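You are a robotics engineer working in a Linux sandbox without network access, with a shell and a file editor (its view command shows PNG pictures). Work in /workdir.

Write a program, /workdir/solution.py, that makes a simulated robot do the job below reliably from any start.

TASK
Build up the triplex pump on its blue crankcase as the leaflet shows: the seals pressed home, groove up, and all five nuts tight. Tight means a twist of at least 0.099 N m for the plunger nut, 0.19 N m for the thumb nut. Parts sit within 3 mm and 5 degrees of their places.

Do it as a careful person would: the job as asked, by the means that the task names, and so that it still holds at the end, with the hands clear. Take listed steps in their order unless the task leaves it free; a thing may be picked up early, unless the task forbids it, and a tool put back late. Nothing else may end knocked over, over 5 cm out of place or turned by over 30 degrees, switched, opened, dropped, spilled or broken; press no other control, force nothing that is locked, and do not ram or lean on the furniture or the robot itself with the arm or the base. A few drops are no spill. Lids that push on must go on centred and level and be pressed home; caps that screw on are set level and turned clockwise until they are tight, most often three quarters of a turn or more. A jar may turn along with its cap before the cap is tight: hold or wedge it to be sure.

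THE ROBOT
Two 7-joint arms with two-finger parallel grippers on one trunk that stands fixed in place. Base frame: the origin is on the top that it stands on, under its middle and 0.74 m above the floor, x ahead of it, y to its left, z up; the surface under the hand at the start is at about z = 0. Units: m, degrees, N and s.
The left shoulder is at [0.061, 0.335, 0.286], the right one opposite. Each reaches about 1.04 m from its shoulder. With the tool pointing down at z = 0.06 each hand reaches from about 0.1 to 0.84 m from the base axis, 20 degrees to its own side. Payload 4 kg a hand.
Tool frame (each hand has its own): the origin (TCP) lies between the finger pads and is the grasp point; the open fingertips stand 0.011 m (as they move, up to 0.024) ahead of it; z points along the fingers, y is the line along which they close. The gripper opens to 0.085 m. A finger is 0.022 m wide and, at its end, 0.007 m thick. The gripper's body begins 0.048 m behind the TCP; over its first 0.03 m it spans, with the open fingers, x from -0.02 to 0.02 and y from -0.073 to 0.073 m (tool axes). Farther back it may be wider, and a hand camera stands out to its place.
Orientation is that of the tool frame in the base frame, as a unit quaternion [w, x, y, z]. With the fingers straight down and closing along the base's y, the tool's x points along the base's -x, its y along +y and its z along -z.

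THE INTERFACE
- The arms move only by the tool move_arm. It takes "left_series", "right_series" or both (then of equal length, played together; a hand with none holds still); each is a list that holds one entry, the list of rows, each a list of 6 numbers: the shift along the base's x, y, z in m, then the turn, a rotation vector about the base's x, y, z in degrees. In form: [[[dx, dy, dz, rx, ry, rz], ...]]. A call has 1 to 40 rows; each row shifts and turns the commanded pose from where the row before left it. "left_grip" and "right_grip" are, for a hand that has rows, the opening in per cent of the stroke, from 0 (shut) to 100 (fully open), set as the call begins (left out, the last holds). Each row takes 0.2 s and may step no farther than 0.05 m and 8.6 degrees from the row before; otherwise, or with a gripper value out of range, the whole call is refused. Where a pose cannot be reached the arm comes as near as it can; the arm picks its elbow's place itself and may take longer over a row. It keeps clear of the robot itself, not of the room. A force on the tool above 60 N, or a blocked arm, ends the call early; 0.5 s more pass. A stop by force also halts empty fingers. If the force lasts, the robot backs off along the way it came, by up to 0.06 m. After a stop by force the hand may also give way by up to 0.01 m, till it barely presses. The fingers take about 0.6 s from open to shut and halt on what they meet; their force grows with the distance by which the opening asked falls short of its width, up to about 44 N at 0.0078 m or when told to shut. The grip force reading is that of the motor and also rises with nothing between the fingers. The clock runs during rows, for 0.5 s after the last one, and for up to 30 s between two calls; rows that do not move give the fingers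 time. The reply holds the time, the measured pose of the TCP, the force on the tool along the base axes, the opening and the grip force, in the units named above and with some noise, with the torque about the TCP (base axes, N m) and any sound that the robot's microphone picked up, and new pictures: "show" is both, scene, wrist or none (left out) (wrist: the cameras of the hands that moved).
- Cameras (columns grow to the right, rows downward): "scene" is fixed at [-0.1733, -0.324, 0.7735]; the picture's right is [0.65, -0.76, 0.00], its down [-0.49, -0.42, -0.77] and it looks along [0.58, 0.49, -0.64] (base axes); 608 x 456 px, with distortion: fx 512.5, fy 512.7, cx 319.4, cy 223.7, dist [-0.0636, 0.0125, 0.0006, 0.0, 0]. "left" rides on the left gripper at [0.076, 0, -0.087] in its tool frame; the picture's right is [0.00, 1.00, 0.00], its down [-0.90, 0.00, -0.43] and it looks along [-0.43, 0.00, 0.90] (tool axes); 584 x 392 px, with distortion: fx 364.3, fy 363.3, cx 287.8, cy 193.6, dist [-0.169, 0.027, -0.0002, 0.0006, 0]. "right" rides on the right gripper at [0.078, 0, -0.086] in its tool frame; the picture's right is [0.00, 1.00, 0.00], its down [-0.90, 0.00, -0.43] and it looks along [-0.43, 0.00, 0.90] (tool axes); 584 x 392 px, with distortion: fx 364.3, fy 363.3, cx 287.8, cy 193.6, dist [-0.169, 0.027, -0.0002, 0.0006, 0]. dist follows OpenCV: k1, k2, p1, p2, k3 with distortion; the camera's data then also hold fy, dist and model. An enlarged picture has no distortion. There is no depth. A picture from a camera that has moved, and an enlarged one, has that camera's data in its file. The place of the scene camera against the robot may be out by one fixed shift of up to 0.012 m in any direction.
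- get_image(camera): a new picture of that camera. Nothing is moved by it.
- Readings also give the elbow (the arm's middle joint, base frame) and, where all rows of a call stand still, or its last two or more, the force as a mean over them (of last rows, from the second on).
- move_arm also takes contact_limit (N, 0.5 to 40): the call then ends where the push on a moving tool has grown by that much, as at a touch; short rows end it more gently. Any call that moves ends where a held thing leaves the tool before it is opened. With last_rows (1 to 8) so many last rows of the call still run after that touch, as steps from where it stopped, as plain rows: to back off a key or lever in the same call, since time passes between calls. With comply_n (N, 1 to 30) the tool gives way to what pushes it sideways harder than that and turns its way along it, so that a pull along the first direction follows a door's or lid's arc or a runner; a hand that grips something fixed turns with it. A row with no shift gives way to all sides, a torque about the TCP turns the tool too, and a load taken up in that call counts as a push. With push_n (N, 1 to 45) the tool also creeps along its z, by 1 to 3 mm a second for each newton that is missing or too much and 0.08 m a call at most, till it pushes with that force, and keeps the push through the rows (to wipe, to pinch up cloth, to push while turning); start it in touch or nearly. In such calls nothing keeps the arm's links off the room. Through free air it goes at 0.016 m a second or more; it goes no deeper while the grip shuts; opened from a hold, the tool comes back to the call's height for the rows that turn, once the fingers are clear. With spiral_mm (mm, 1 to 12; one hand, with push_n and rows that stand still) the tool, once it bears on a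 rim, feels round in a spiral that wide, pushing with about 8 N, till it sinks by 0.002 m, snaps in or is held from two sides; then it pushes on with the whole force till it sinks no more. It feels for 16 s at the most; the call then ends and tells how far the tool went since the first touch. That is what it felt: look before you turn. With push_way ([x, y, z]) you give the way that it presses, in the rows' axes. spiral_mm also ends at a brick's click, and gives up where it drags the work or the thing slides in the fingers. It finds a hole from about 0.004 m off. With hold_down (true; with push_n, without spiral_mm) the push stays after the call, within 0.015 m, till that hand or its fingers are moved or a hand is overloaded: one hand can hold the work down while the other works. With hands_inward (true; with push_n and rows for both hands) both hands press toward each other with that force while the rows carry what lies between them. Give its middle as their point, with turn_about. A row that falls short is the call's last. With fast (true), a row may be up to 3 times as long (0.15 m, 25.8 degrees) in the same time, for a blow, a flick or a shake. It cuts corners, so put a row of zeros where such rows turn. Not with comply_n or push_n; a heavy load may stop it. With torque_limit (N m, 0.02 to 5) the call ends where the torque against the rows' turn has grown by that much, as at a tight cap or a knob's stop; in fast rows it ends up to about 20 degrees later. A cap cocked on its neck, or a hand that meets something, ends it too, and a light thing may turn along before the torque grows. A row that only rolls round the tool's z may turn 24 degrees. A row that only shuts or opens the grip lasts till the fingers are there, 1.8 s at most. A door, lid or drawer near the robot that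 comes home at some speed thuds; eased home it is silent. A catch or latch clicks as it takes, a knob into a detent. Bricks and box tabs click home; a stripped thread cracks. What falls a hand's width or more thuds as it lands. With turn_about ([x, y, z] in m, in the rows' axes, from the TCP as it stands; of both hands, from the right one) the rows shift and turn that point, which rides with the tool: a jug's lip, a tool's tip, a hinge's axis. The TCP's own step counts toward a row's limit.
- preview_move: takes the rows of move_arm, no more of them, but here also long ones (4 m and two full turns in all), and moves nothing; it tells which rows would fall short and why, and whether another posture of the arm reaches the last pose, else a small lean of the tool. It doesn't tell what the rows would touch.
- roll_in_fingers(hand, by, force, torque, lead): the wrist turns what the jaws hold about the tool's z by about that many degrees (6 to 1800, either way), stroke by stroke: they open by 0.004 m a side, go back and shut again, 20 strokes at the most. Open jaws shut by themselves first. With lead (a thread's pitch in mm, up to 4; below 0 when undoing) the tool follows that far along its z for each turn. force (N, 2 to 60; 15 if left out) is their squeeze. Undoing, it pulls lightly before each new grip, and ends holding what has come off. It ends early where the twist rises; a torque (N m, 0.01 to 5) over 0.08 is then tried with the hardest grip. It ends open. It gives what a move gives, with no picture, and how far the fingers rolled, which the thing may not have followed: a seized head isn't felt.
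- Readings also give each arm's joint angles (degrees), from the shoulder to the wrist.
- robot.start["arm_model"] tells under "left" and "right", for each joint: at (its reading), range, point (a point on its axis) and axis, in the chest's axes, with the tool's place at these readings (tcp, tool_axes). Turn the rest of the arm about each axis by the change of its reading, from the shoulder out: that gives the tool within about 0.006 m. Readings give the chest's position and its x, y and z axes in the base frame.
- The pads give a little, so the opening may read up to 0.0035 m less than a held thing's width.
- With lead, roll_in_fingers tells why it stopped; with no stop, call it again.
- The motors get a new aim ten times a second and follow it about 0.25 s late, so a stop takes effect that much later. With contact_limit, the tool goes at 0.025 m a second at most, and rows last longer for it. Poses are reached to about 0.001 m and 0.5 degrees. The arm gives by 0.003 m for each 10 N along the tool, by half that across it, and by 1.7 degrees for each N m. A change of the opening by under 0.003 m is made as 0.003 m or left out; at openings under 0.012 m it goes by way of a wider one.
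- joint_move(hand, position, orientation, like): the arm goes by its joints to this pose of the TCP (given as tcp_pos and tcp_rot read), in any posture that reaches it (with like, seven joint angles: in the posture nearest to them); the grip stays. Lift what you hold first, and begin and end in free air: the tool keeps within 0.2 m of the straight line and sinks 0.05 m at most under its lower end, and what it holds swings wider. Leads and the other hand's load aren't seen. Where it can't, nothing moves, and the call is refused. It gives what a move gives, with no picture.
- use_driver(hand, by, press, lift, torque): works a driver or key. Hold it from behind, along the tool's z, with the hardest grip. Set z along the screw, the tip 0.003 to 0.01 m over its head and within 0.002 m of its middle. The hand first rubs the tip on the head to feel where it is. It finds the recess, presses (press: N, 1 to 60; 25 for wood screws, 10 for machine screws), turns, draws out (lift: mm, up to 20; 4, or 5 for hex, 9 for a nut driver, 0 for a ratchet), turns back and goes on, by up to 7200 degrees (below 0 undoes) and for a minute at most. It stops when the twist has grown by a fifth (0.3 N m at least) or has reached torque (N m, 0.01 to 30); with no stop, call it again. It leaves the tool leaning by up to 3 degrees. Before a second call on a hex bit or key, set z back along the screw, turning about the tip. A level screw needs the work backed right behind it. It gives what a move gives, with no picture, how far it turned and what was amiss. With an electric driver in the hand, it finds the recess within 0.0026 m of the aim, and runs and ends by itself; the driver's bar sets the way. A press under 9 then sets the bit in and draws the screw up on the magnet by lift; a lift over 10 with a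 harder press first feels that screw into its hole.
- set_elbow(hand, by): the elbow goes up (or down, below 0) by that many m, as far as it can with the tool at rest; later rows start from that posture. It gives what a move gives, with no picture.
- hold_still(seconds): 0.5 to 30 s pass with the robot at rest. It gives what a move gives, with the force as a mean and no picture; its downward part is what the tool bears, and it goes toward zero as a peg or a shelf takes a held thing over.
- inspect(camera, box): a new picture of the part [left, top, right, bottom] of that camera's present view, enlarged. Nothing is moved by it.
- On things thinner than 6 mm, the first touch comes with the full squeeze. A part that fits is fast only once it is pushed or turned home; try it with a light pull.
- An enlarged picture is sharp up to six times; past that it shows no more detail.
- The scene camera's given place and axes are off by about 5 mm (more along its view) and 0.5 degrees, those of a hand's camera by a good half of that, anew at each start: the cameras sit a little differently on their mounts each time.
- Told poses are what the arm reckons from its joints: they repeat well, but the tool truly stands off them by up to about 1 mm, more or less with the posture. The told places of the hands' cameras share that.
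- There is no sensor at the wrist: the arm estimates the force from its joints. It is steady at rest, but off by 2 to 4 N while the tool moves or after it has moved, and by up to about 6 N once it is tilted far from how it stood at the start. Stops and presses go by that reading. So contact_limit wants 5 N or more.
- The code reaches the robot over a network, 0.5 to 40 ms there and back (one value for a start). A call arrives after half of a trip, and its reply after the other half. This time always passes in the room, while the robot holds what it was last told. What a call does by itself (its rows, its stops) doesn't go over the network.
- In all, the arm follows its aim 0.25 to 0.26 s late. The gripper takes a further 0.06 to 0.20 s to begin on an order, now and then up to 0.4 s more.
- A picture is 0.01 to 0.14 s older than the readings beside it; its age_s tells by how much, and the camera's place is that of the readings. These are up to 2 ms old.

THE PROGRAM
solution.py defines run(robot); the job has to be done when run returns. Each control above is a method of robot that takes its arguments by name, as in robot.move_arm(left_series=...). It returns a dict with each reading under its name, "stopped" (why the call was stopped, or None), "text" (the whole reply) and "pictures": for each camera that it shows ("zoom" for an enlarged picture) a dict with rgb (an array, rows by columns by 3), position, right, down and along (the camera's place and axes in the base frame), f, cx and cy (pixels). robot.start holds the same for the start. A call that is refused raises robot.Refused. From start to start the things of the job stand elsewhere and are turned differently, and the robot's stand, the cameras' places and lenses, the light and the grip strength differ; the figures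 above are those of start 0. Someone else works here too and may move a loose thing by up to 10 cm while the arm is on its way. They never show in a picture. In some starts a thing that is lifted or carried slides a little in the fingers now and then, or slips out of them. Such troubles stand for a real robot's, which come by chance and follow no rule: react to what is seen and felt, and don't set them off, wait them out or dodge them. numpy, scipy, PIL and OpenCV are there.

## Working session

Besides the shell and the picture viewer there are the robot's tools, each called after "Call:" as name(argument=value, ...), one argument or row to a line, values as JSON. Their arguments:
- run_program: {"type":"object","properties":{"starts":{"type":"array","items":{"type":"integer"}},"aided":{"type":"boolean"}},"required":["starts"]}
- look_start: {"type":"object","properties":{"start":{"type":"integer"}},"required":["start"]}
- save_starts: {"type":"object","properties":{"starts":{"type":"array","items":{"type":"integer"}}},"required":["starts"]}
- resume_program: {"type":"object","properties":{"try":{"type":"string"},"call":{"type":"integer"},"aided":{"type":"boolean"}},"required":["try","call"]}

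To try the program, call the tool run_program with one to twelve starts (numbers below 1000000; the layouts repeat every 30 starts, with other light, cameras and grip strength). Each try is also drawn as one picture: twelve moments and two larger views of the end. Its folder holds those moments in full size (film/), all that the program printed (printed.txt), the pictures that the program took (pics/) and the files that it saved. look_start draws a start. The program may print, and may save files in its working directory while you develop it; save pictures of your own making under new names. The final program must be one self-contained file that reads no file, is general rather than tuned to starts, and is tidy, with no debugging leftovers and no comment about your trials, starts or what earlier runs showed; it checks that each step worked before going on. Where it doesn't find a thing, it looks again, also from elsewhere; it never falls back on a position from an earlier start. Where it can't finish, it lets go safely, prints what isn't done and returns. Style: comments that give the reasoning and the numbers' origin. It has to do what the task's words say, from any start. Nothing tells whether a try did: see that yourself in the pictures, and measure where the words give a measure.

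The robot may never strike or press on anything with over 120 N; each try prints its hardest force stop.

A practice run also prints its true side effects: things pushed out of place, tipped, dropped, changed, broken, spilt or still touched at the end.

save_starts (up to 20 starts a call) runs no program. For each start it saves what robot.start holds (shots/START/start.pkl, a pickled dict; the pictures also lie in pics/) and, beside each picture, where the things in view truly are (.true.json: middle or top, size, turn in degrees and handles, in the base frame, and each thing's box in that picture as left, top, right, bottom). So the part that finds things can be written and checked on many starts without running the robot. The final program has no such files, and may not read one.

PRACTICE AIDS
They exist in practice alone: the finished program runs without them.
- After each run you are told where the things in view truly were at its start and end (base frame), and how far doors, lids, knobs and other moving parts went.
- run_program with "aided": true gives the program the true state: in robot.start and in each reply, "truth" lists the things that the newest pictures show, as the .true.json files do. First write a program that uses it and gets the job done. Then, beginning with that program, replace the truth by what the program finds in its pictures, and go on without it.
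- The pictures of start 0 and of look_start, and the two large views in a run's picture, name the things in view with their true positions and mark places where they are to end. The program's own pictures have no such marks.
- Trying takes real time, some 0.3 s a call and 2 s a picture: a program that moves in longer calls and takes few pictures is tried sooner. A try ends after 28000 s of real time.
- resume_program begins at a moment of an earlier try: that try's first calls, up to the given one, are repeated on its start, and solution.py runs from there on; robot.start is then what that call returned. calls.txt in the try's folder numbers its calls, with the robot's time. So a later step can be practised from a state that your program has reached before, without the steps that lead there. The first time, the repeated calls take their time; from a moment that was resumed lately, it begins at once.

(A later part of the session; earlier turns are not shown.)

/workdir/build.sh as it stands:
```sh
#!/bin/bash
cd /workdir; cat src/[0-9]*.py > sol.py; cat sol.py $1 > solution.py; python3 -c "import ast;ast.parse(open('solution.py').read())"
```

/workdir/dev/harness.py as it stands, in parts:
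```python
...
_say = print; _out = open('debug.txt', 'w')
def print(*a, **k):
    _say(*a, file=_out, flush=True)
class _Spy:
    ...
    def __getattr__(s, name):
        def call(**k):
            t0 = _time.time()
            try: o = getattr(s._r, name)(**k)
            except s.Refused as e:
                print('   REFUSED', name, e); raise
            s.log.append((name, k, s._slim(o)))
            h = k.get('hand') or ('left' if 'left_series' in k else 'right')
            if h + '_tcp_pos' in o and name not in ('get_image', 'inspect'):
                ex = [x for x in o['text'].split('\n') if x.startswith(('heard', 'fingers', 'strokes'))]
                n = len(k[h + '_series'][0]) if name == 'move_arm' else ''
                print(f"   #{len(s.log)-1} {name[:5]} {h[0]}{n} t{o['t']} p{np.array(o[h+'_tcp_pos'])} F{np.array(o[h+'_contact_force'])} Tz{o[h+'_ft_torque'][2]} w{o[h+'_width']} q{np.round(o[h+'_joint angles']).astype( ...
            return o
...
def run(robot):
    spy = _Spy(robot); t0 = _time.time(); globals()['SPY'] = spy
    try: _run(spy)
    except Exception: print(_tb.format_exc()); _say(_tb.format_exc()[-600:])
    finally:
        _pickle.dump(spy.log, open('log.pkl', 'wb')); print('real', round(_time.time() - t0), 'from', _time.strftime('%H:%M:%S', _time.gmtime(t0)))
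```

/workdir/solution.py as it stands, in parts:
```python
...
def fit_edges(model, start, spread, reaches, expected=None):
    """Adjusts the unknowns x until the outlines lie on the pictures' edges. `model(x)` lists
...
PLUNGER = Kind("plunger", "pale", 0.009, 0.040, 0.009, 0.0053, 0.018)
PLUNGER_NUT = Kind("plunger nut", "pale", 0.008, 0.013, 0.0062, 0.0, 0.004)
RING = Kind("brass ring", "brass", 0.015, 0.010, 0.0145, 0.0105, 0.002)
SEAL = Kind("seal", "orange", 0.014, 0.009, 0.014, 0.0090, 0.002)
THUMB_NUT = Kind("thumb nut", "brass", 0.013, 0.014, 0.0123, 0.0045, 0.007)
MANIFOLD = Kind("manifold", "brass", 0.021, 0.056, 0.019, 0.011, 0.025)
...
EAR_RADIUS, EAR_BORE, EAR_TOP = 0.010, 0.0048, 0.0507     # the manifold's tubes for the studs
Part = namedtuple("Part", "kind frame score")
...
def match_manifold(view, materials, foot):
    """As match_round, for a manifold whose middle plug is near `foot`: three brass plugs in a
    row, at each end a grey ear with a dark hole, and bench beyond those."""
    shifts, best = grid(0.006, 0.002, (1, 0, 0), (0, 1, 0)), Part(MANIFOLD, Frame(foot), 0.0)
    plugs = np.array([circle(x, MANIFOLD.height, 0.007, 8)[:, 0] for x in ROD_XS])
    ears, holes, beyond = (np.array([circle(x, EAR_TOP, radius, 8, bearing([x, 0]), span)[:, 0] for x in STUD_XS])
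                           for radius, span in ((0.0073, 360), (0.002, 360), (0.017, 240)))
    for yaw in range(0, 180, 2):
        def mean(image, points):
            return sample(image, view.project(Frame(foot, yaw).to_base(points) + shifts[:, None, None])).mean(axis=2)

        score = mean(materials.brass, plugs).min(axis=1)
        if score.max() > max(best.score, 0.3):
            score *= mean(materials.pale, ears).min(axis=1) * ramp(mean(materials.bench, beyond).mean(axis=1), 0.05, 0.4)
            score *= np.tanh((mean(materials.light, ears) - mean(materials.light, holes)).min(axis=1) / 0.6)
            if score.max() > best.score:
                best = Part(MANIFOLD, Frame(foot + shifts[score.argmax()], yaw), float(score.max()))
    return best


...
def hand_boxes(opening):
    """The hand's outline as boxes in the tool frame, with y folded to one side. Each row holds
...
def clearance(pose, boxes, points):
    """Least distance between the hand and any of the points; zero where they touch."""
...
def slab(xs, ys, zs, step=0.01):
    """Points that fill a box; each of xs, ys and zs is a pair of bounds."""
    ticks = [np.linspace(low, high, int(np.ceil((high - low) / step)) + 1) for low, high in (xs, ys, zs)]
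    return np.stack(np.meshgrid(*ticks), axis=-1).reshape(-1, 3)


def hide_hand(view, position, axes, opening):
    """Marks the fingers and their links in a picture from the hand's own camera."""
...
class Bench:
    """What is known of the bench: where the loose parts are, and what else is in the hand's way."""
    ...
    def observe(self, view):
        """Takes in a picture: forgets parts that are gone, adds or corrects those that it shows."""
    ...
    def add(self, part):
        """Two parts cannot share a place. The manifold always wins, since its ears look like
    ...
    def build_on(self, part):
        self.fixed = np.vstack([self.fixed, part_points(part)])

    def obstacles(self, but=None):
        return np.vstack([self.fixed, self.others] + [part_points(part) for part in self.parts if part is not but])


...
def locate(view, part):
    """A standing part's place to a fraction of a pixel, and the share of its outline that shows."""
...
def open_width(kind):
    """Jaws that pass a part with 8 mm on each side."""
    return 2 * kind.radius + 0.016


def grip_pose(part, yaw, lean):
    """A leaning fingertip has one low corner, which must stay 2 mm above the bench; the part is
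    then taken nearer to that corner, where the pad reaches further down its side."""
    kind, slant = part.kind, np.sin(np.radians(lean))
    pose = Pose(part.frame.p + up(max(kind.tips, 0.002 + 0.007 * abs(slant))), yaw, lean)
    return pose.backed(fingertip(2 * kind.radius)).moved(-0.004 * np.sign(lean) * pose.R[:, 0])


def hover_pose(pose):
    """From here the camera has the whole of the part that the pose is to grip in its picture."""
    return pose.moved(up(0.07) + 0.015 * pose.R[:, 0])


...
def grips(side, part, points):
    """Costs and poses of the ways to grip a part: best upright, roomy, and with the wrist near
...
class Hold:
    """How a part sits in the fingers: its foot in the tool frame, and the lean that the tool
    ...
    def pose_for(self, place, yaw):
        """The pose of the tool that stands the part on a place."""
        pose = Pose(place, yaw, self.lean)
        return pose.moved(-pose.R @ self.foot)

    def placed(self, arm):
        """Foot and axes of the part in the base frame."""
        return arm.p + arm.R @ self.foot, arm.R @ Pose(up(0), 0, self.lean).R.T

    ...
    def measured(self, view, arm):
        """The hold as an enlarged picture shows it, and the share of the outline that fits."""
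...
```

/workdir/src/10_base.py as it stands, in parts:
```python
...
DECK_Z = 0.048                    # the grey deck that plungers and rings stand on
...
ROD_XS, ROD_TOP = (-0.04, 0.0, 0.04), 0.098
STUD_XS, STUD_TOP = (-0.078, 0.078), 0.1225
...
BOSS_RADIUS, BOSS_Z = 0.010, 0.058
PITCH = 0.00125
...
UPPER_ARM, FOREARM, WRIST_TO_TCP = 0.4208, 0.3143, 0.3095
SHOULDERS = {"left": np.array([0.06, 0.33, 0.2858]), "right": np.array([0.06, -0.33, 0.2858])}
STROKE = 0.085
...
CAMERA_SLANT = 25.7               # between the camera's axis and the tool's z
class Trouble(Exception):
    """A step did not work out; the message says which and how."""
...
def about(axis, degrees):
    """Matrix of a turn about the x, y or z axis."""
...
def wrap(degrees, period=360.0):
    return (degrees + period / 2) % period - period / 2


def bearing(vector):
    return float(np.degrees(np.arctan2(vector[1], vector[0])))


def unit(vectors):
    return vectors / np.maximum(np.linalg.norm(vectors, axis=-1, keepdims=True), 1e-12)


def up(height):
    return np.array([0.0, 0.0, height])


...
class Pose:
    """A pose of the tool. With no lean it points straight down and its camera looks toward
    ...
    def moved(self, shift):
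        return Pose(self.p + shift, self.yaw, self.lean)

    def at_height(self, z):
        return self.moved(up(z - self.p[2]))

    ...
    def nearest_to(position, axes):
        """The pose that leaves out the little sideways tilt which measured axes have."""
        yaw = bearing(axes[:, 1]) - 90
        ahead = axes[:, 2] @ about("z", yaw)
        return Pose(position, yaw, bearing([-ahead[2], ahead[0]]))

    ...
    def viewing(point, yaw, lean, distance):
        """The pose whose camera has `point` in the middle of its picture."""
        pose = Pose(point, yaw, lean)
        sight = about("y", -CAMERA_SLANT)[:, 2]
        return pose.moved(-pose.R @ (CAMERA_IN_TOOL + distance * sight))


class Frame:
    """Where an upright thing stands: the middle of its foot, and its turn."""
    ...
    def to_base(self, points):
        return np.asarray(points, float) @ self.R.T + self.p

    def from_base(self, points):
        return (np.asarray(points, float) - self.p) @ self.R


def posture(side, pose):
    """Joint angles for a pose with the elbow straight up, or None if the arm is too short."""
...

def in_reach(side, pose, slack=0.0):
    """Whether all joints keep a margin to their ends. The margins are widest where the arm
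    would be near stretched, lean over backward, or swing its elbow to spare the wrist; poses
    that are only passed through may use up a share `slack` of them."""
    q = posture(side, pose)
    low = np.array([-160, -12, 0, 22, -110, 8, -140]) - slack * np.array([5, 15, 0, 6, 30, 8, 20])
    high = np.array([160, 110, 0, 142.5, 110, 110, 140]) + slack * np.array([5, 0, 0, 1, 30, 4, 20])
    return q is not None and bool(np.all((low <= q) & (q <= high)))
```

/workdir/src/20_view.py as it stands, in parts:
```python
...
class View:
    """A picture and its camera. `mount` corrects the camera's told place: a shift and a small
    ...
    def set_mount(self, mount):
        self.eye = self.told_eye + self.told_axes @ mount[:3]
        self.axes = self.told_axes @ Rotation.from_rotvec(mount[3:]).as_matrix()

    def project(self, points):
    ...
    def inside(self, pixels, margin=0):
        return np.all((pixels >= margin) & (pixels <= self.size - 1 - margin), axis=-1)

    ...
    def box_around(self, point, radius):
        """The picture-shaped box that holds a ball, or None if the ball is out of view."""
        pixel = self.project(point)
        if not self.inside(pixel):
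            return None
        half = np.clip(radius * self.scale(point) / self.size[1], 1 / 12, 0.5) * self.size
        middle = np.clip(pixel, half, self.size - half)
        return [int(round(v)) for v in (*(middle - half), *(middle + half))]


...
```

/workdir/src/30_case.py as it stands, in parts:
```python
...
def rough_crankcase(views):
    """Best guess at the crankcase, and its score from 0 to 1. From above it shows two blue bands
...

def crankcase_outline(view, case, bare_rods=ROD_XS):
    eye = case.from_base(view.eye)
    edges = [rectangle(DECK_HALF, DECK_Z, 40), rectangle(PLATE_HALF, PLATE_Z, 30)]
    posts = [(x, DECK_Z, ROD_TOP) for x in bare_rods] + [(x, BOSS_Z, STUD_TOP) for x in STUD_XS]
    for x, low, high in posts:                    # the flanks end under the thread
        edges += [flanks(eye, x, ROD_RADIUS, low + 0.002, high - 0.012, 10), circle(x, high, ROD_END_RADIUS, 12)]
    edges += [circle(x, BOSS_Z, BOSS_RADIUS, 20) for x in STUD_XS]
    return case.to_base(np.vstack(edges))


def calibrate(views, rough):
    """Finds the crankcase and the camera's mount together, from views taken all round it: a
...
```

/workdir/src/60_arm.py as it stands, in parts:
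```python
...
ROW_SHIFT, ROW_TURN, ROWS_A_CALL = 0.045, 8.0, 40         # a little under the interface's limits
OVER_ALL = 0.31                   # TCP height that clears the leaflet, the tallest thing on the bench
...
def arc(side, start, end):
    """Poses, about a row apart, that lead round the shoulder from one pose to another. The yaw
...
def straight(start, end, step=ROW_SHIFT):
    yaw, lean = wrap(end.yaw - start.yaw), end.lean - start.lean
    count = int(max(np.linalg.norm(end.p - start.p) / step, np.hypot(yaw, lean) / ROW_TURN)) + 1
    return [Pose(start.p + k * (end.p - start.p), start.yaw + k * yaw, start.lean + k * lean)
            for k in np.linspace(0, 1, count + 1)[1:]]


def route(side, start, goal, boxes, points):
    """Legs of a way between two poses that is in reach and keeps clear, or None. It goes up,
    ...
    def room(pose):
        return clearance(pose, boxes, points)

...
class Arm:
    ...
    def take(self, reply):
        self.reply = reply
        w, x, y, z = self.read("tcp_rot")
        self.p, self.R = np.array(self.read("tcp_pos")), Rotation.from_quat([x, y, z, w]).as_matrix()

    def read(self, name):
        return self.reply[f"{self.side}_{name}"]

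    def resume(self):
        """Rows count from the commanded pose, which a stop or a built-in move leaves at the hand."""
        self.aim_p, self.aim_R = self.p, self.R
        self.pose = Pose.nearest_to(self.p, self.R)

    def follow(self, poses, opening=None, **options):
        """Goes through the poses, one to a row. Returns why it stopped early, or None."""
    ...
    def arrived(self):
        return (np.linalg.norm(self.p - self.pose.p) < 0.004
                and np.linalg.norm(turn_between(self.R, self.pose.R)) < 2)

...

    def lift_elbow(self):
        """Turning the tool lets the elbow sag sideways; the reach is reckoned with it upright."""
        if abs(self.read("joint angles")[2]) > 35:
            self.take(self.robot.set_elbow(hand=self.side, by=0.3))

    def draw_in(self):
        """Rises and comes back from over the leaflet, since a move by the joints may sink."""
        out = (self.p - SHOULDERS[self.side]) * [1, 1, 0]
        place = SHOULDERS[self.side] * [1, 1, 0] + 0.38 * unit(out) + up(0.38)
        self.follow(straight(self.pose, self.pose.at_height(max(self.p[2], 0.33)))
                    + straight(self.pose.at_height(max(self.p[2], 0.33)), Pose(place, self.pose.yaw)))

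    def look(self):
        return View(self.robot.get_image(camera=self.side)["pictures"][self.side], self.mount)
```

```bash
cd /workdir && python3 - <<'E'
p='src/10_base.py';s=open(p).read()
s=s.replace('''def in_reach(side''','''def upright_elbow(side, pose):
    """Where the elbow is in that posture."""
    swing, tilt = posture(side, pose)[:2]
    return SHOULDERS[side] + about("z", -swing if side == "left" else swing) @ about("y", tilt) @ up(UPPER_ARM)


def in_reach(side''')
open(p,'w').write(s)
p='src/60_arm.py';s=open(p).read()
old=s[s.index('    def lift_elbow'):]
new='''    def lift_elbow(self):
        """Turning the tool lets the elbow sag sideways; the reach is reckoned with it upright."""
        if np.linalg.norm(self.read("elbow") - upright_elbow(self.side, self.pose)) > 0.12:
            self.take(self.robot.set_elbow(hand=self.side, by=0.3))

    def rise(self, height, opening=None, step=ROW_SHIFT):
        return self.follow(straight(self.pose, self.pose.at_height(max(height, self.pose.p[2])), step), opening)

    def sink(self, pose, force, step):
        """Goes over a pose, then down to it until the tool meets that force. True if it did."""
        above = pose.at_height(self.pose.p[2])
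        return bool(self.follow(straight(self.pose, above) + [above] + straight(above, pose, step), contact_limit=force))

    def set_jaws(self, opening):
        self.follow([self.pose], opening)

    def draw_in(self):
        """Rises and comes back from over the leaflet, since a move by the joints may sink."""
        out = (self.p - SHOULDERS[self.side]) * [1, 1, 0]
        self.rise(0.33)
        self.follow(straight(self.pose, Pose(SHOULDERS[self.side] * [1, 1, 0] + 0.38 * unit(out) + up(0.38), self.pose.yaw)))

    def look(self):
        view = View(self.robot.get_image(camera=self.side)["pictures"][self.side], self.mount)
        hide_hand(view, self.p, self.R, self.read("width"))
        return view

    def look_closely(self, view, point, radius):
        """An enlarged picture of the ball round a point that `view` has just shown."""
        return View(self.robot.inspect(camera=self.side, box=view.box_around(point, radius))["pictures"]["zoom"], self.mount)
'''
s=s.replace(old,new)
open(p,'w').write(s)
p='src/20_view.py';s=open(p).read()
s=s.replace('''        """The picture-shaped box that holds a ball, or None if the ball is out of view."""
        pixel = self.project(point)
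        if not self.inside(pixel):
            return None
''','''        """The picture-shaped box that holds a ball; it is enlarged six times at most."""
''').replace("np.clip(pixel, half, self.size - half)","np.clip(self.project(point), half, self.size - half)")
open(p,'w').write(s)
p='src/30_case.py';s=open(p).read()
s=s.replace('''def crankcase_outline(view, case, bare_rods=ROD_XS):''','''def crankcase_outline(view, case):''').replace("for x in bare_rods]","for x in ROD_XS]")
s=s.rstrip('\n')+'''


def refit_crankcase(view, case):
    """The crankcase as one close view shows it. The arm's error changes with its posture, so
    the place that counts is the one seen from where the parts are put on."""
    def model(x):
        yield view, crankcase_outline(view, Frame(case.p + x[:3], case.yaw + x[3]))

    x, _ = fit_edges(model, np.zeros(4), [0.001, 0.001, 0.0002, 0.3], (4, 3, 2, 1.5))
    return Frame(case.p + x[:3], case.yaw + x[3])
'''
open(p,'w').write(s)
E
cat > src/70_job.py <<'E'


# ---------------------------------------------------------------------------------------------
# The job

# Where each part's foot belongs, in the crankcase frame and in the leaflet's order.
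Seat = namedtuple("Seat", "kind x z")
SEATS = [Seat(kind, x, z) for kind, xs, z in (
    (PLUNGER, ROD_XS, DECK_Z), (PLUNGER_NUT, ROD_XS, DECK_Z + PLUNGER.height), (RING, ROD_XS, DECK_Z),
    (SEAL, ROD_XS, DECK_Z + RING.height), (MANIFOLD, [0.0], BOSS_Z), (THUMB_NUT, STUD_XS, BOSS_Z + EAR_TOP)) for x in xs]

# A nut meets its thread `travel` above its seat. The twists are well above the 0.099 and
# 0.19 N m asked for, and below the 0.25 and 0.45 N m at which the pads slide round the nuts.
Thread = namedtuple("Thread", "travel twist")
THREADS = {PLUNGER_NUT: Thread(0.007, 0.18), THUMB_NUT: Thread(0.0078, 0.30)}

CARRY_Z = STUD_TOP + 0.012        # height of a part's foot when it arrives over its seat
LOOK_Z = 0.165                    # height of the empty hand's TCP over a seat


class Job:
    def __init__(self, robot):
        self.robot = robot
        self.case, score = rough_crankcase([View(picture) for picture in robot.start["pictures"].values()])
        self.face_robot()
        near, far = sorted(SHOULDERS, key=lambda side: np.linalg.norm(SHOULDERS[side] - self.case.p))
        self.arm, self.spare = Arm(robot, near), Arm(robot, far)
        self.bench = Bench(self.case)
        self.hold = None

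    def face_robot(self):
        """The crankcase is the same from both sides; its y is taken to point to the robot's side."""
        if self.case.from_base(up(0))[1] < 0:
            self.case = Frame(self.case.p, self.case.yaw + 180)

    def raise_spare(self):
        """One arm does it all. The other points up, where nothing else ever gets to."""
        shoulder = SHOULDERS[self.spare.side]
        way = bearing(self.case.to_base([0, 0.15, 0]) - shoulder)
        self.spare.draw_in()
        self.spare.swing(Pose(shoulder + about("z", way) @ [0.42, 0, 0.70], way + 180, -105))

    def go(self, pose, opening=None, points=None):
        """Takes the hand to a pose, and waits till it stands still. False if there is no clear way."""
        arm = self.arm
        boxes = self.hold.boxes() if self.hold else hand_boxes(opening or arm.opening)
        legs = route(arm.side, arm.pose, pose, boxes, self.bench.obstacles() if points is None else points)
        if legs is None:
            return False
        arm.lift_elbow()
        stop = arm.follow([pose for leg in legs for pose in leg + leg[-1:]], opening)
        if stop or not arm.arrived():
            print('SHORT', arm.p - pose.p)
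            arm.resume()
            raise Trouble(f"the hand did not get where it should: {stop or 'it fell short'}")
        return True

    def view_of(self, point, height, yaw=None):
        """A picture of a point from a height, as steep as can be and from near `yaw` if that is given."""
        arm, options = self.arm, []
        for turn in range(0, 360, 15):
            for lean in range(-50, 21, 10):
                pose = Pose.viewing(point, turn, lean, 0.0)
                sight = pose.R @ about("y", -CAMERA_SLANT)[:, 2]
                pose = pose.moved(sight * (height - pose.p[2]) / sight[2])
                if in_reach(arm.side, pose):
                    detour = 0.7 * len(arc(arm.side, arm.pose, pose)) if yaw is None else 0.4 * abs(wrap(turn - yaw))
                    options.append((abs(lean + CAMERA_SLANT) + detour, pose))
        for _, pose in sorted(options, key=lambda option: option[0]):
            if clearance(pose, hand_boxes(STROKE), self.bench.fixed) > 0.03 and self.go(pose, STROKE, self.bench.fixed):
                return arm.look()
        return None

    def find_crankcase(self):
        arm = self.arm
        arm.draw_in()
        ring = [Pose.viewing(self.case.p + up(0.05), yaw, 0, 0.27) for yaw in range(0, 360, 5)]
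        ring = sorted((pose for pose in ring if in_reach(arm.side, pose) and in_reach(arm.side, pose.at_height(OVER_ALL))), key=lambda pose: posture(arm.side, pose)[6])
        if arm.read("joint angles")[6] > 0:
            ring.reverse()
        arm.swing(ring[0].at_height(OVER_ALL))
        views = [arm.look()]
        self.case, score = rough_crankcase(views)
        self.face_robot()
        self.bench = Bench(self.case)
        for k in np.linspace(0, len(ring) - 1, 4).astype(int):
            if self.go(Pose.viewing(self.case.p + up(0.05), ring[k].yaw, 0, 0.27), STROKE, self.bench.fixed):
                views.append(arm.look())
        self.case, arm.mount, share = calibrate(views, self.case)
        print('case', score, self.case.p, self.case.yaw, arm.mount * 1000, share)
        self.bench = Bench(self.case)
        for view in views:
            view.set_mount(arm.mount)
            self.bench.observe(view)
        # With the camera looking along the row, the jaws close across it, where there is room.
        self.yaw = min((self.case.yaw, self.case.yaw + 180),
                       key=lambda yaw: abs(posture(arm.side, Pose(self.case.p + up(LOOK_Z), yaw))[6]))
        self.go(Pose(self.case.p + up(LOOK_Z), self.yaw), STROKE, self.bench.fixed)
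        self.case = refit_crankcase(arm.look(), self.case)
        print('refit', self.case.p, self.case.yaw, self.yaw)

    def survey(self):
        spots = [(-0.3, -0.1), (-0.3, 0.17), (0.0, 0.2), (0.3, 0.17), (0.3, -0.1), (0.0, -0.1)]
        for x, y in spots:
            view = self.view_of(self.case.to_base([x, y, 0]), OVER_ALL)
            if view:
                self.bench.observe(view)

    def choices(self, kind):
        options = [(cost + 3 * (1 - part.score), part, pose) for part in self.bench.parts if part.kind is kind
                   for cost, pose in grips(self.arm.side, part, self.bench.obstacles(part))]
        return [option[1:] for option in sorted(options, key=lambda option: option[0])]

    def pick(self, kind):
        """Grips and lifts a loose part of that kind."""
        arm, bench = self.arm, self.bench
        for part, pose in self.choices(kind)[:20]:
            if self.go(hover_pose(pose), open_width(kind)):
                break
        else:
            raise Trouble(f"no {kind.name} is found where it can be gripped")
        view = arm.look()
        bench.observe(view)
        same = [other for other in bench.parts if other.kind is kind and np.linalg.norm(other.frame.p - part.frame.p) < 0.012]
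        if not same:
            raise Trouble(f"the {kind.name} has been moved")
        part, share = locate(view, same[0])
        print('locate', kind.name, part.frame.p, part.frame.yaw, 'moved', (part.frame.p - same[0].frame.p) * 1000, 'score', same[0].score, 'share', share, pose.yaw, pose.lean)
        arm.look_closely(view, part.frame.p + up(kind.height / 2), 0.12 if kind is MANIFOLD else 0.03)
        yaw = pose.yaw + (wrap(part.frame.yaw - pose.yaw, 180) if kind is MANIFOLD else 0)
        pose = grip_pose(part, yaw, pose.lean)
        if arm.sink(pose, 10, 0.005) and arm.p[2] > pose.p[2] + 0.002:
            raise Trouble(f"the fingers met something on their way to the {kind.name}")
        arm.set_jaws(0.0)
        if abs(arm.read("width") - 2 * kind.radius) > 0.002:
            raise Trouble(f"the fingers did not close on the {kind.name}")
        bench.parts = [other for other in bench.parts if other is not same[0]]
        self.hold = Hold(kind, (part.frame.p - arm.p) @ arm.R * [1, 0, 1], Pose.nearest_to(arm.p, arm.R).lean)
        if arm.rise(arm.p[2] + 0.04, step=0.015):
            raise Trouble(f"the {kind.name} slipped from the fingers")

    def measure_hold(self):
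        hold, arm = self.hold, self.arm
        view = arm.look()
        foot, axes = hold.placed(arm)
        close = arm.look_closely(view, foot + axes @ up(hold.kind.height / 2), 0.1 if hold.kind is MANIFOLD else 0.028)
        seen, share = hold.measured(close, arm)
        print('hold', hold.kind.name, hold.foot * 1000, round(hold.lean, 2), '->', seen.foot * 1000, round(seen.lean, 2), 'share', share)
        return view

    def free_spots(self, kind):
        """Places on the bench with room all round, the nearest first."""
        points = self.bench.obstacles()
        points = points[points[:, 2] < 0.15, :2]
        places = [place for place in self.case.to_base(slab((-0.35, 0.35), (0.0, 0.3), (0, 0), 0.025))
                  if 0.3 < np.linalg.norm((place - SHOULDERS[self.arm.side])[:2]) < 0.58]
        enough = kind.radius + (0.1 if kind is MANIFOLD else 0.05)
        return sorted(places, key=lambda place: np.linalg.norm(place - self.arm.p)
                      - 30 * min(enough, np.linalg.norm(points - place[:2], axis=1).min()))

    def set_aside(self):
        """Stands the part in the hand on a free spot of the bench."""
        arm, hold = self.arm, self.hold
        for place, yaw in ((place, arm.pose.yaw + turn) for place in self.free_spots(hold.kind)[:10] for turn in (0, 45, -45, 90, -90, 180)):
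            pose = hold.pose_for(place, yaw)
            if (in_reach(arm.side, pose) and clearance(pose, hand_boxes(open_width(hold.kind)), self.bench.obstacles()) > 0.012
                    and self.go(pose.moved(up(0.05)))):
                break
        else:
            raise Trouble(f"there is no room to set the {hold.kind.name} down")
        self.measure_hold()
        arm.follow(straight(arm.pose, pose.moved(up(0.015)), 0.01))
        arm.sink(pose.moved(up(-0.012)), 6, 0.0015)
        print('set down', (hold.placed(arm)[0] - place) * 1000)
        self.let_go()
        self.bench.add(Part(hold.kind, Frame(place, yaw), 1.0))
        arm.rise(arm.p[2] + 0.05, step=0.02)

    def let_go(self):
        self.arm.set_jaws(open_width(self.hold.kind))
        self.hold = None

    def place_of(self, seat, z):
        return self.case.to_base([seat.x, 0, z])

    def lower(self, seat):
        arm = self.arm
        if not self.go(self.hold.pose_for(self.place_of(seat, CARRY_Z), self.yaw)):
            raise Trouble("there is no way to the crankcase")
        self.measure_hold()
        rest = seat.z + (THREADS[seat.kind].travel if seat.kind in THREADS else 0)
        arm.sink(self.hold.pose_for(self.place_of(seat, rest - 0.012), self.yaw), 12, 0.0025)
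        high = self.hold.placed(arm)[0][2] - rest
        print('lowered', seat.kind.name, seat.x, 'high', round(high * 1000, 1))
        if high > 0.003:
            arm.follow([arm.pose] * 2, push_n=12, spiral_mm=4)
            print(arm.reply['text'][-300:])
            arm.resume()
            arm.sink(self.hold.pose_for(self.place_of(seat, rest - 0.012), self.yaw), 12, 0.0025)
            high = self.hold.placed(arm)[0][2] - rest
            print('spiral', seat.kind.name, seat.x, 'high', round(high * 1000, 1))
            if high > 0.003:
                raise Trouble(f"the {seat.kind.name} does not go down onto its seat")

    def press(self, seat):
        arm = self.arm
        for force in (18, 26, 34):
            if "snap" not in arm.reply["text"]:
                arm.sink(arm.pose.moved(up(-0.02)), force, 0.001)
                print('pressed', force, round((self.hold.placed(arm)[0][2] - seat.z) * 1000, 1))

    def screw(self, seat):
        arm, thread, turned = self.arm, THREADS[seat.kind], 0.0
        start = arm.p
        self.hold = None
        for _ in range(6):
            arm.take(self.robot.roll_in_fingers(hand=arm.side, by=720, force=20, torque=thread.twist, lead=PITCH * 1000))
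            arm.resume()
            turned += arm.reply["fingers rolled"]
            if arm.reply["stopped"]:
                break
            arm.follow([Pose(start - up(min(turned / 360 * PITCH, thread.travel)), arm.pose.yaw)])
        print('screwed', turned / 360)
        arm.rise(0.25)
        arm.swing(Pose(arm.pose.p, self.yaw))

    def check(self, seat):
        arm = self.arm
        arm.follow(straight(arm.pose, Pose(self.place_of(seat, LOOK_Z), self.yaw), 0.025) + [Pose(self.place_of(seat, LOOK_Z), self.yaw)])
        view = arm.look()
        arm.look_closely(view, self.place_of(seat, seat.z + seat.kind.height / 2), 0.12 if seat.kind is MANIFOLD else 0.035)

    def fit(self, seat):
        for _ in range(5):
            try:
                self.pick(seat.kind)
                if abs(self.hold.lean) > 3:
                    self.set_aside()
                    continue
                self.lower(seat)
                if seat.kind is SEAL:
                    self.press(seat)
                if seat.kind in THREADS:
                    self.screw(seat)
                else:
                    self.let_go()
                self.check(seat)
                self.bench.build_on(Part(seat.kind, Frame(self.place_of(seat, seat.z), self.case.yaw), 1.0))
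                return
            except Trouble as trouble:
                print('TROUBLE', trouble)
                if self.hold and abs(self.arm.read("width") - 2 * self.hold.kind.radius) < 0.003:
                    self.arm.rise(0.18, step=0.01)
                    self.set_aside()
                else:
                    self.hold = None
                    self.arm.rise(0.16, open_width(seat.kind), step=0.02)
                    self.arm.look()
                    self.survey()
        raise Trouble(f"the {seat.kind.name} is not fitted")


def run(robot):
    job = Job(robot)
    job.raise_spare()
    job.find_crankcase()
    job.survey()
    for seat in SEATS:
        job.fit(seat)
    job.arm.rise(OVER_ALL)
E
python3 - <<'E'
p='/workdir/dev/harness.py';s=open(p).read()
s=s.replace("if x.startswith(('heard', 'fingers', 'strokes'))]","if not x.startswith(('left', 'right', 'chest', 't:', 'stopped', 'truth'))]")
s=s.replace("    except Exception: print(_tb.format_exc()); _say(_tb.format_exc()[-600:])","    except Exception: print(_tb.format_exc()); _say(_tb.format_exc()[-300:])")
open(p,'w').write(s)
E
./build.sh dev/harness.py; grep -n "fingers rolled" runs/009_start0/solution.py runs/008_start0/solution.py | head -3
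```

```text
(no output)
```

Call:
run_program(
  starts=[0,1,4,13],
  aided=true,
)

```text
start 0: the program ran to its end; ended at 1682 s after 366 calls; force stops 0; side effects: none; picture: runs/012_start0/film.png
truly, at the start (base frame, m): ceramic plunger middle [0.279, 0.363, 0.02], turned 40.0 degrees; brass ring middle [0.251, -0.075, 0.005], turned 85.0 degrees; ceramic plunger middle [0.233, 0.307, 0.02], turned -107.0 degrees; brass ring middle [0.231, 0.149, 0.005], turned 119.0 degrees; ceramic plunger middle [0.386, 0.409, 0.02], turned -109.0 degrees; brass ring middle [0.479, 0.114, 0.005], turned 120.0 degrees; pump manifold middle [0.419, -0.087, 0.028], turned 81.0 degrees; plunger nut middle [0.368, 0.367, 0.007], turned 133.0 degrees; plunger seal middle [0.304, -0.054, 0.005], turned 49.0 degrees; plunger nut middle [0.299, 0.431, 0.007], turned 80.0 degrees; plunger seal middle [0.491, 0.198, 0.005], turned -47.0 degrees; plunger nut middle [0.479, 0.311, 0.007], turned -132.0 degrees; plunger seal middle [0.343, -0.185, 0.005], turned -57.0 degrees; thumb nut middle [0.472, 0.45, 0.007], turned -107.0 degrees; leaflet middle [0.629, 0.17, 0.133], turned -90.0 degrees; push pin middle [0.347, -0.235, 0.016], turned -90.0 degrees
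truly, at the end (base frame, m): brass ring middle [0.361, 0.17, 0.053], turned 6.0 degrees; brass ring middle [0.361, 0.13, 0.053], turned 71.0 degrees; pump manifold middle [0.361, 0.17, 0.086], turned 90.0 degrees; thumb nut middle [0.36, 0.092, 0.116], turned 123.0 degrees; thumb nut middle [0.36, 0.248, 0.116], turned -106.0 degrees; leaflet middle [0.629, 0.17, 0.133], turned -90.0 degrees

start 1: the program ran to its end; ended at 1513 s after 342 calls; force stops 0; side effects: none; picture: runs/012_start1/film.png
truly, at the start (base frame, m): ceramic plunger middle [0.434, 0.381, 0.02], turned -117.0 degrees; brass ring middle [0.182, 0.397, 0.005], turned -101.0 degrees; ceramic plunger middle [0.283, 0.336, 0.02], turned 23.0 degrees; brass ring middle [0.254, 0.231, 0.005], turned -124.0 degrees; ceramic plunger middle [0.194, 0.24, 0.02], turned -52.0 degrees; brass ring middle [0.224, -0.098, 0.005], turned 126.0 degrees; pump manifold middle [0.412, 0.039, 0.028], turned -87.0 degrees; plunger nut middle [0.389, 0.636, 0.007], turned -75.0 degrees; plunger seal middle [0.479, 0.146, 0.005], turned -93.0 degrees; plunger nut middle [0.479, 0.429, 0.007], turned -104.0 degrees; plunger seal middle [0.133, 0.071, 0.005], turned 179.0 degrees; plunger nut middle [0.28, 0.556, 0.007], turned -12.0 degrees; plunger seal middle [0.476, -0.036, 0.005], turned -159.0 degrees; thumb nut middle [0.352, 0.583, 0.007], turned -96.0 degrees; thumb nut middle [0.462, 0.257, 0.007], turned -70.0 degrees; push pin middle [0.347, -0.135, 0.016], turned -90.0 degrees
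truly, at the end (base frame, m): brass ring middle [0.36, 0.23, 0.053], turned 105.0 degrees; pump manifold middle [0.36, 0.27, 0.086], turned -90.0 degrees; thumb nut middle [0.36, 0.192, 0.116], turned 116.0 degrees; thumb nut middle [0.36, 0.348, 0.116], turned -177.0 degrees; leaflet middle [0.616, 0.287, 0.133], turned -87.0 degrees

start 4: the program ran to its end; ended at 1103 s after 340 calls; force stops 0; side effects: none; picture: runs/012_start4/film.png
truly, at the start (base frame, m): ceramic plunger middle [0.171, -0.36, 0.02], turned -25.0 degrees; brass ring middle [0.598, -0.273, 0.005], turned -108.0 degrees; ceramic plunger middle [0.269, -0.155, 0.02], turned 111.0 degrees; brass ring middle [0.477, -0.517, 0.005], turned -90.0 degrees; ceramic plunger middle [0.299, 0.056, 0.02], turned -75.0 degrees; brass ring middle [0.215, -0.319, 0.005], turned 0.0 degrees; pump manifold middle [0.676, -0.395, 0.028], turned -49.0 degrees; plunger nut middle [0.35, -0.464, 0.007], turned -121.0 degrees; plunger seal middle [0.293, -0.353, 0.005], turned 113.0 degrees; plunger nut middle [0.294, -0.08, 0.007], turned 130.0 degrees; plunger seal middle [0.426, -0.459, 0.005], turned -59.0 degrees; plunger nut middle [0.35, -0.363, 0.007], turned 173.0 degrees; plunger seal middle [0.448, -0.133, 0.005], turned -32.0 degrees; thumb nut middle [0.195, 0.071, 0.007], turned -156.0 degrees; leaflet middle [0.607, -0.072, 0.133], turned -45.0 degrees; safety catch middle [0.665, -0.605, 0.01], turned -45.0 degrees
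truly, at the end (base frame, m): 
  File "solution.py", line 1242, in run
    try: _run(spy)
         ~~~~^^^^^
  File "solution.py", line 1208, in run
    job.fit(seat)
    ~~~~~~~^^^^^^
  File "solution.py", line 1199, in fit
    raise Trouble(f"the {seat.kind.name} is not fitted")
<run_path>.Trouble: the brass ring is not fitted

start 13: the program ran to its end; ended at 1073 s after 256 calls; force stops 0; side effects: none; picture: runs/012_start13/film.png
truly, at the start (base frame, m): ceramic plunger middle [0.307, 0.43, 0.02], turned -74.0 degrees; brass ring middle [0.415, -0.073, 0.005], turned 53.0 degrees; ceramic plunger middle [0.248, 0.513, 0.02], turned 127.0 degrees; ceramic plunger middle [0.169, 0.287, 0.02], turned -39.0 degrees; brass ring middle [0.463, 0.097, 0.005], turned -82.0 degrees; pump manifold middle [0.46, 0.273, 0.028], turned 102.0 degrees; plunger nut middle [0.207, 0.087, 0.007], turned 28.0 degrees; plunger seal middle [0.49, 0.025, 0.005], turned 101.0 degrees; plunger nut middle [0.217, 0.242, 0.007], turned 174.0 degrees; plunger seal middle [0.554, -0.081, 0.005], turned -56.0 degrees; plunger nut middle [0.412, 0.515, 0.007], turned 29.0 degrees; plunger seal middle [0.276, 0.19, 0.005], turned -11.0 degrees; thumb nut middle [0.478, 0.522, 0.007], turned 73.0 degrees; thumb nut middle [0.157, 0.408, 0.007], turned -125.0 degrees; push pin middle [0.347, -0.185, 0.016], turned -90.0 degrees; leaflet middle [0.629, 0.22, 0.133], turned -90.0 degrees
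truly, at the end (base frame, m): ceramic plunger middle [0.36, 0.18, 0.068], turned 176.0 degrees; brass ring middle [0.361, 0.26, 0.053], turned 13.0 degrees; ceramic plunger middle [0.36, 0.22, 0.068], turned -6.0 degrees; brass ring middle [0.361, 0.219, 0.053], turned -7.0 degrees; ceramic plunger middle [0.36, 0.259, 0.068], turned -149.0 degrees; brass ring middle [0.36, 0.18, 0.053], turned -141.0 degrees; pump manifold middle [0.46, 0.273, 0.028], turned 102.0 degrees; plunger nut middle [0.36, 0.18, 0.094], turned -12.0 degrees; plunger seal middle [0.36, 0.18, 0.062], turned 43.0 degrees; plunger nut middle [0.36, 0.26, 0.094], turned 137.0 degrees; plunger seal middle [0.36, 0.22, 0.062], turned -157.0 degrees; plunger nut middle [0.36, 0.22, 0.094], turned -109.0 degrees; plunger seal middle [0.276, 0.19, 0.005], turned -11.0 degrees; thumb nut middle [0.478, 0.522, 0.007], turned 73.0 degrees; thumb nut middle [0.157, 0.408, 0.007], turned -125.0 degrees; push pin middle [0.347, -0.185, 0.016], turned -90.0 degrees
                                                                ~~~~~~~^^^^^^^^^^^^^^^^^^^^^^^^^^^^^^^^
  File "solution.py", line 994, in go
    raise Trouble(f"the hand did not get where it should: {stop or 'it fell short'}")
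<run_path>.Trouble: the hand did not get where it should: it fell short
```

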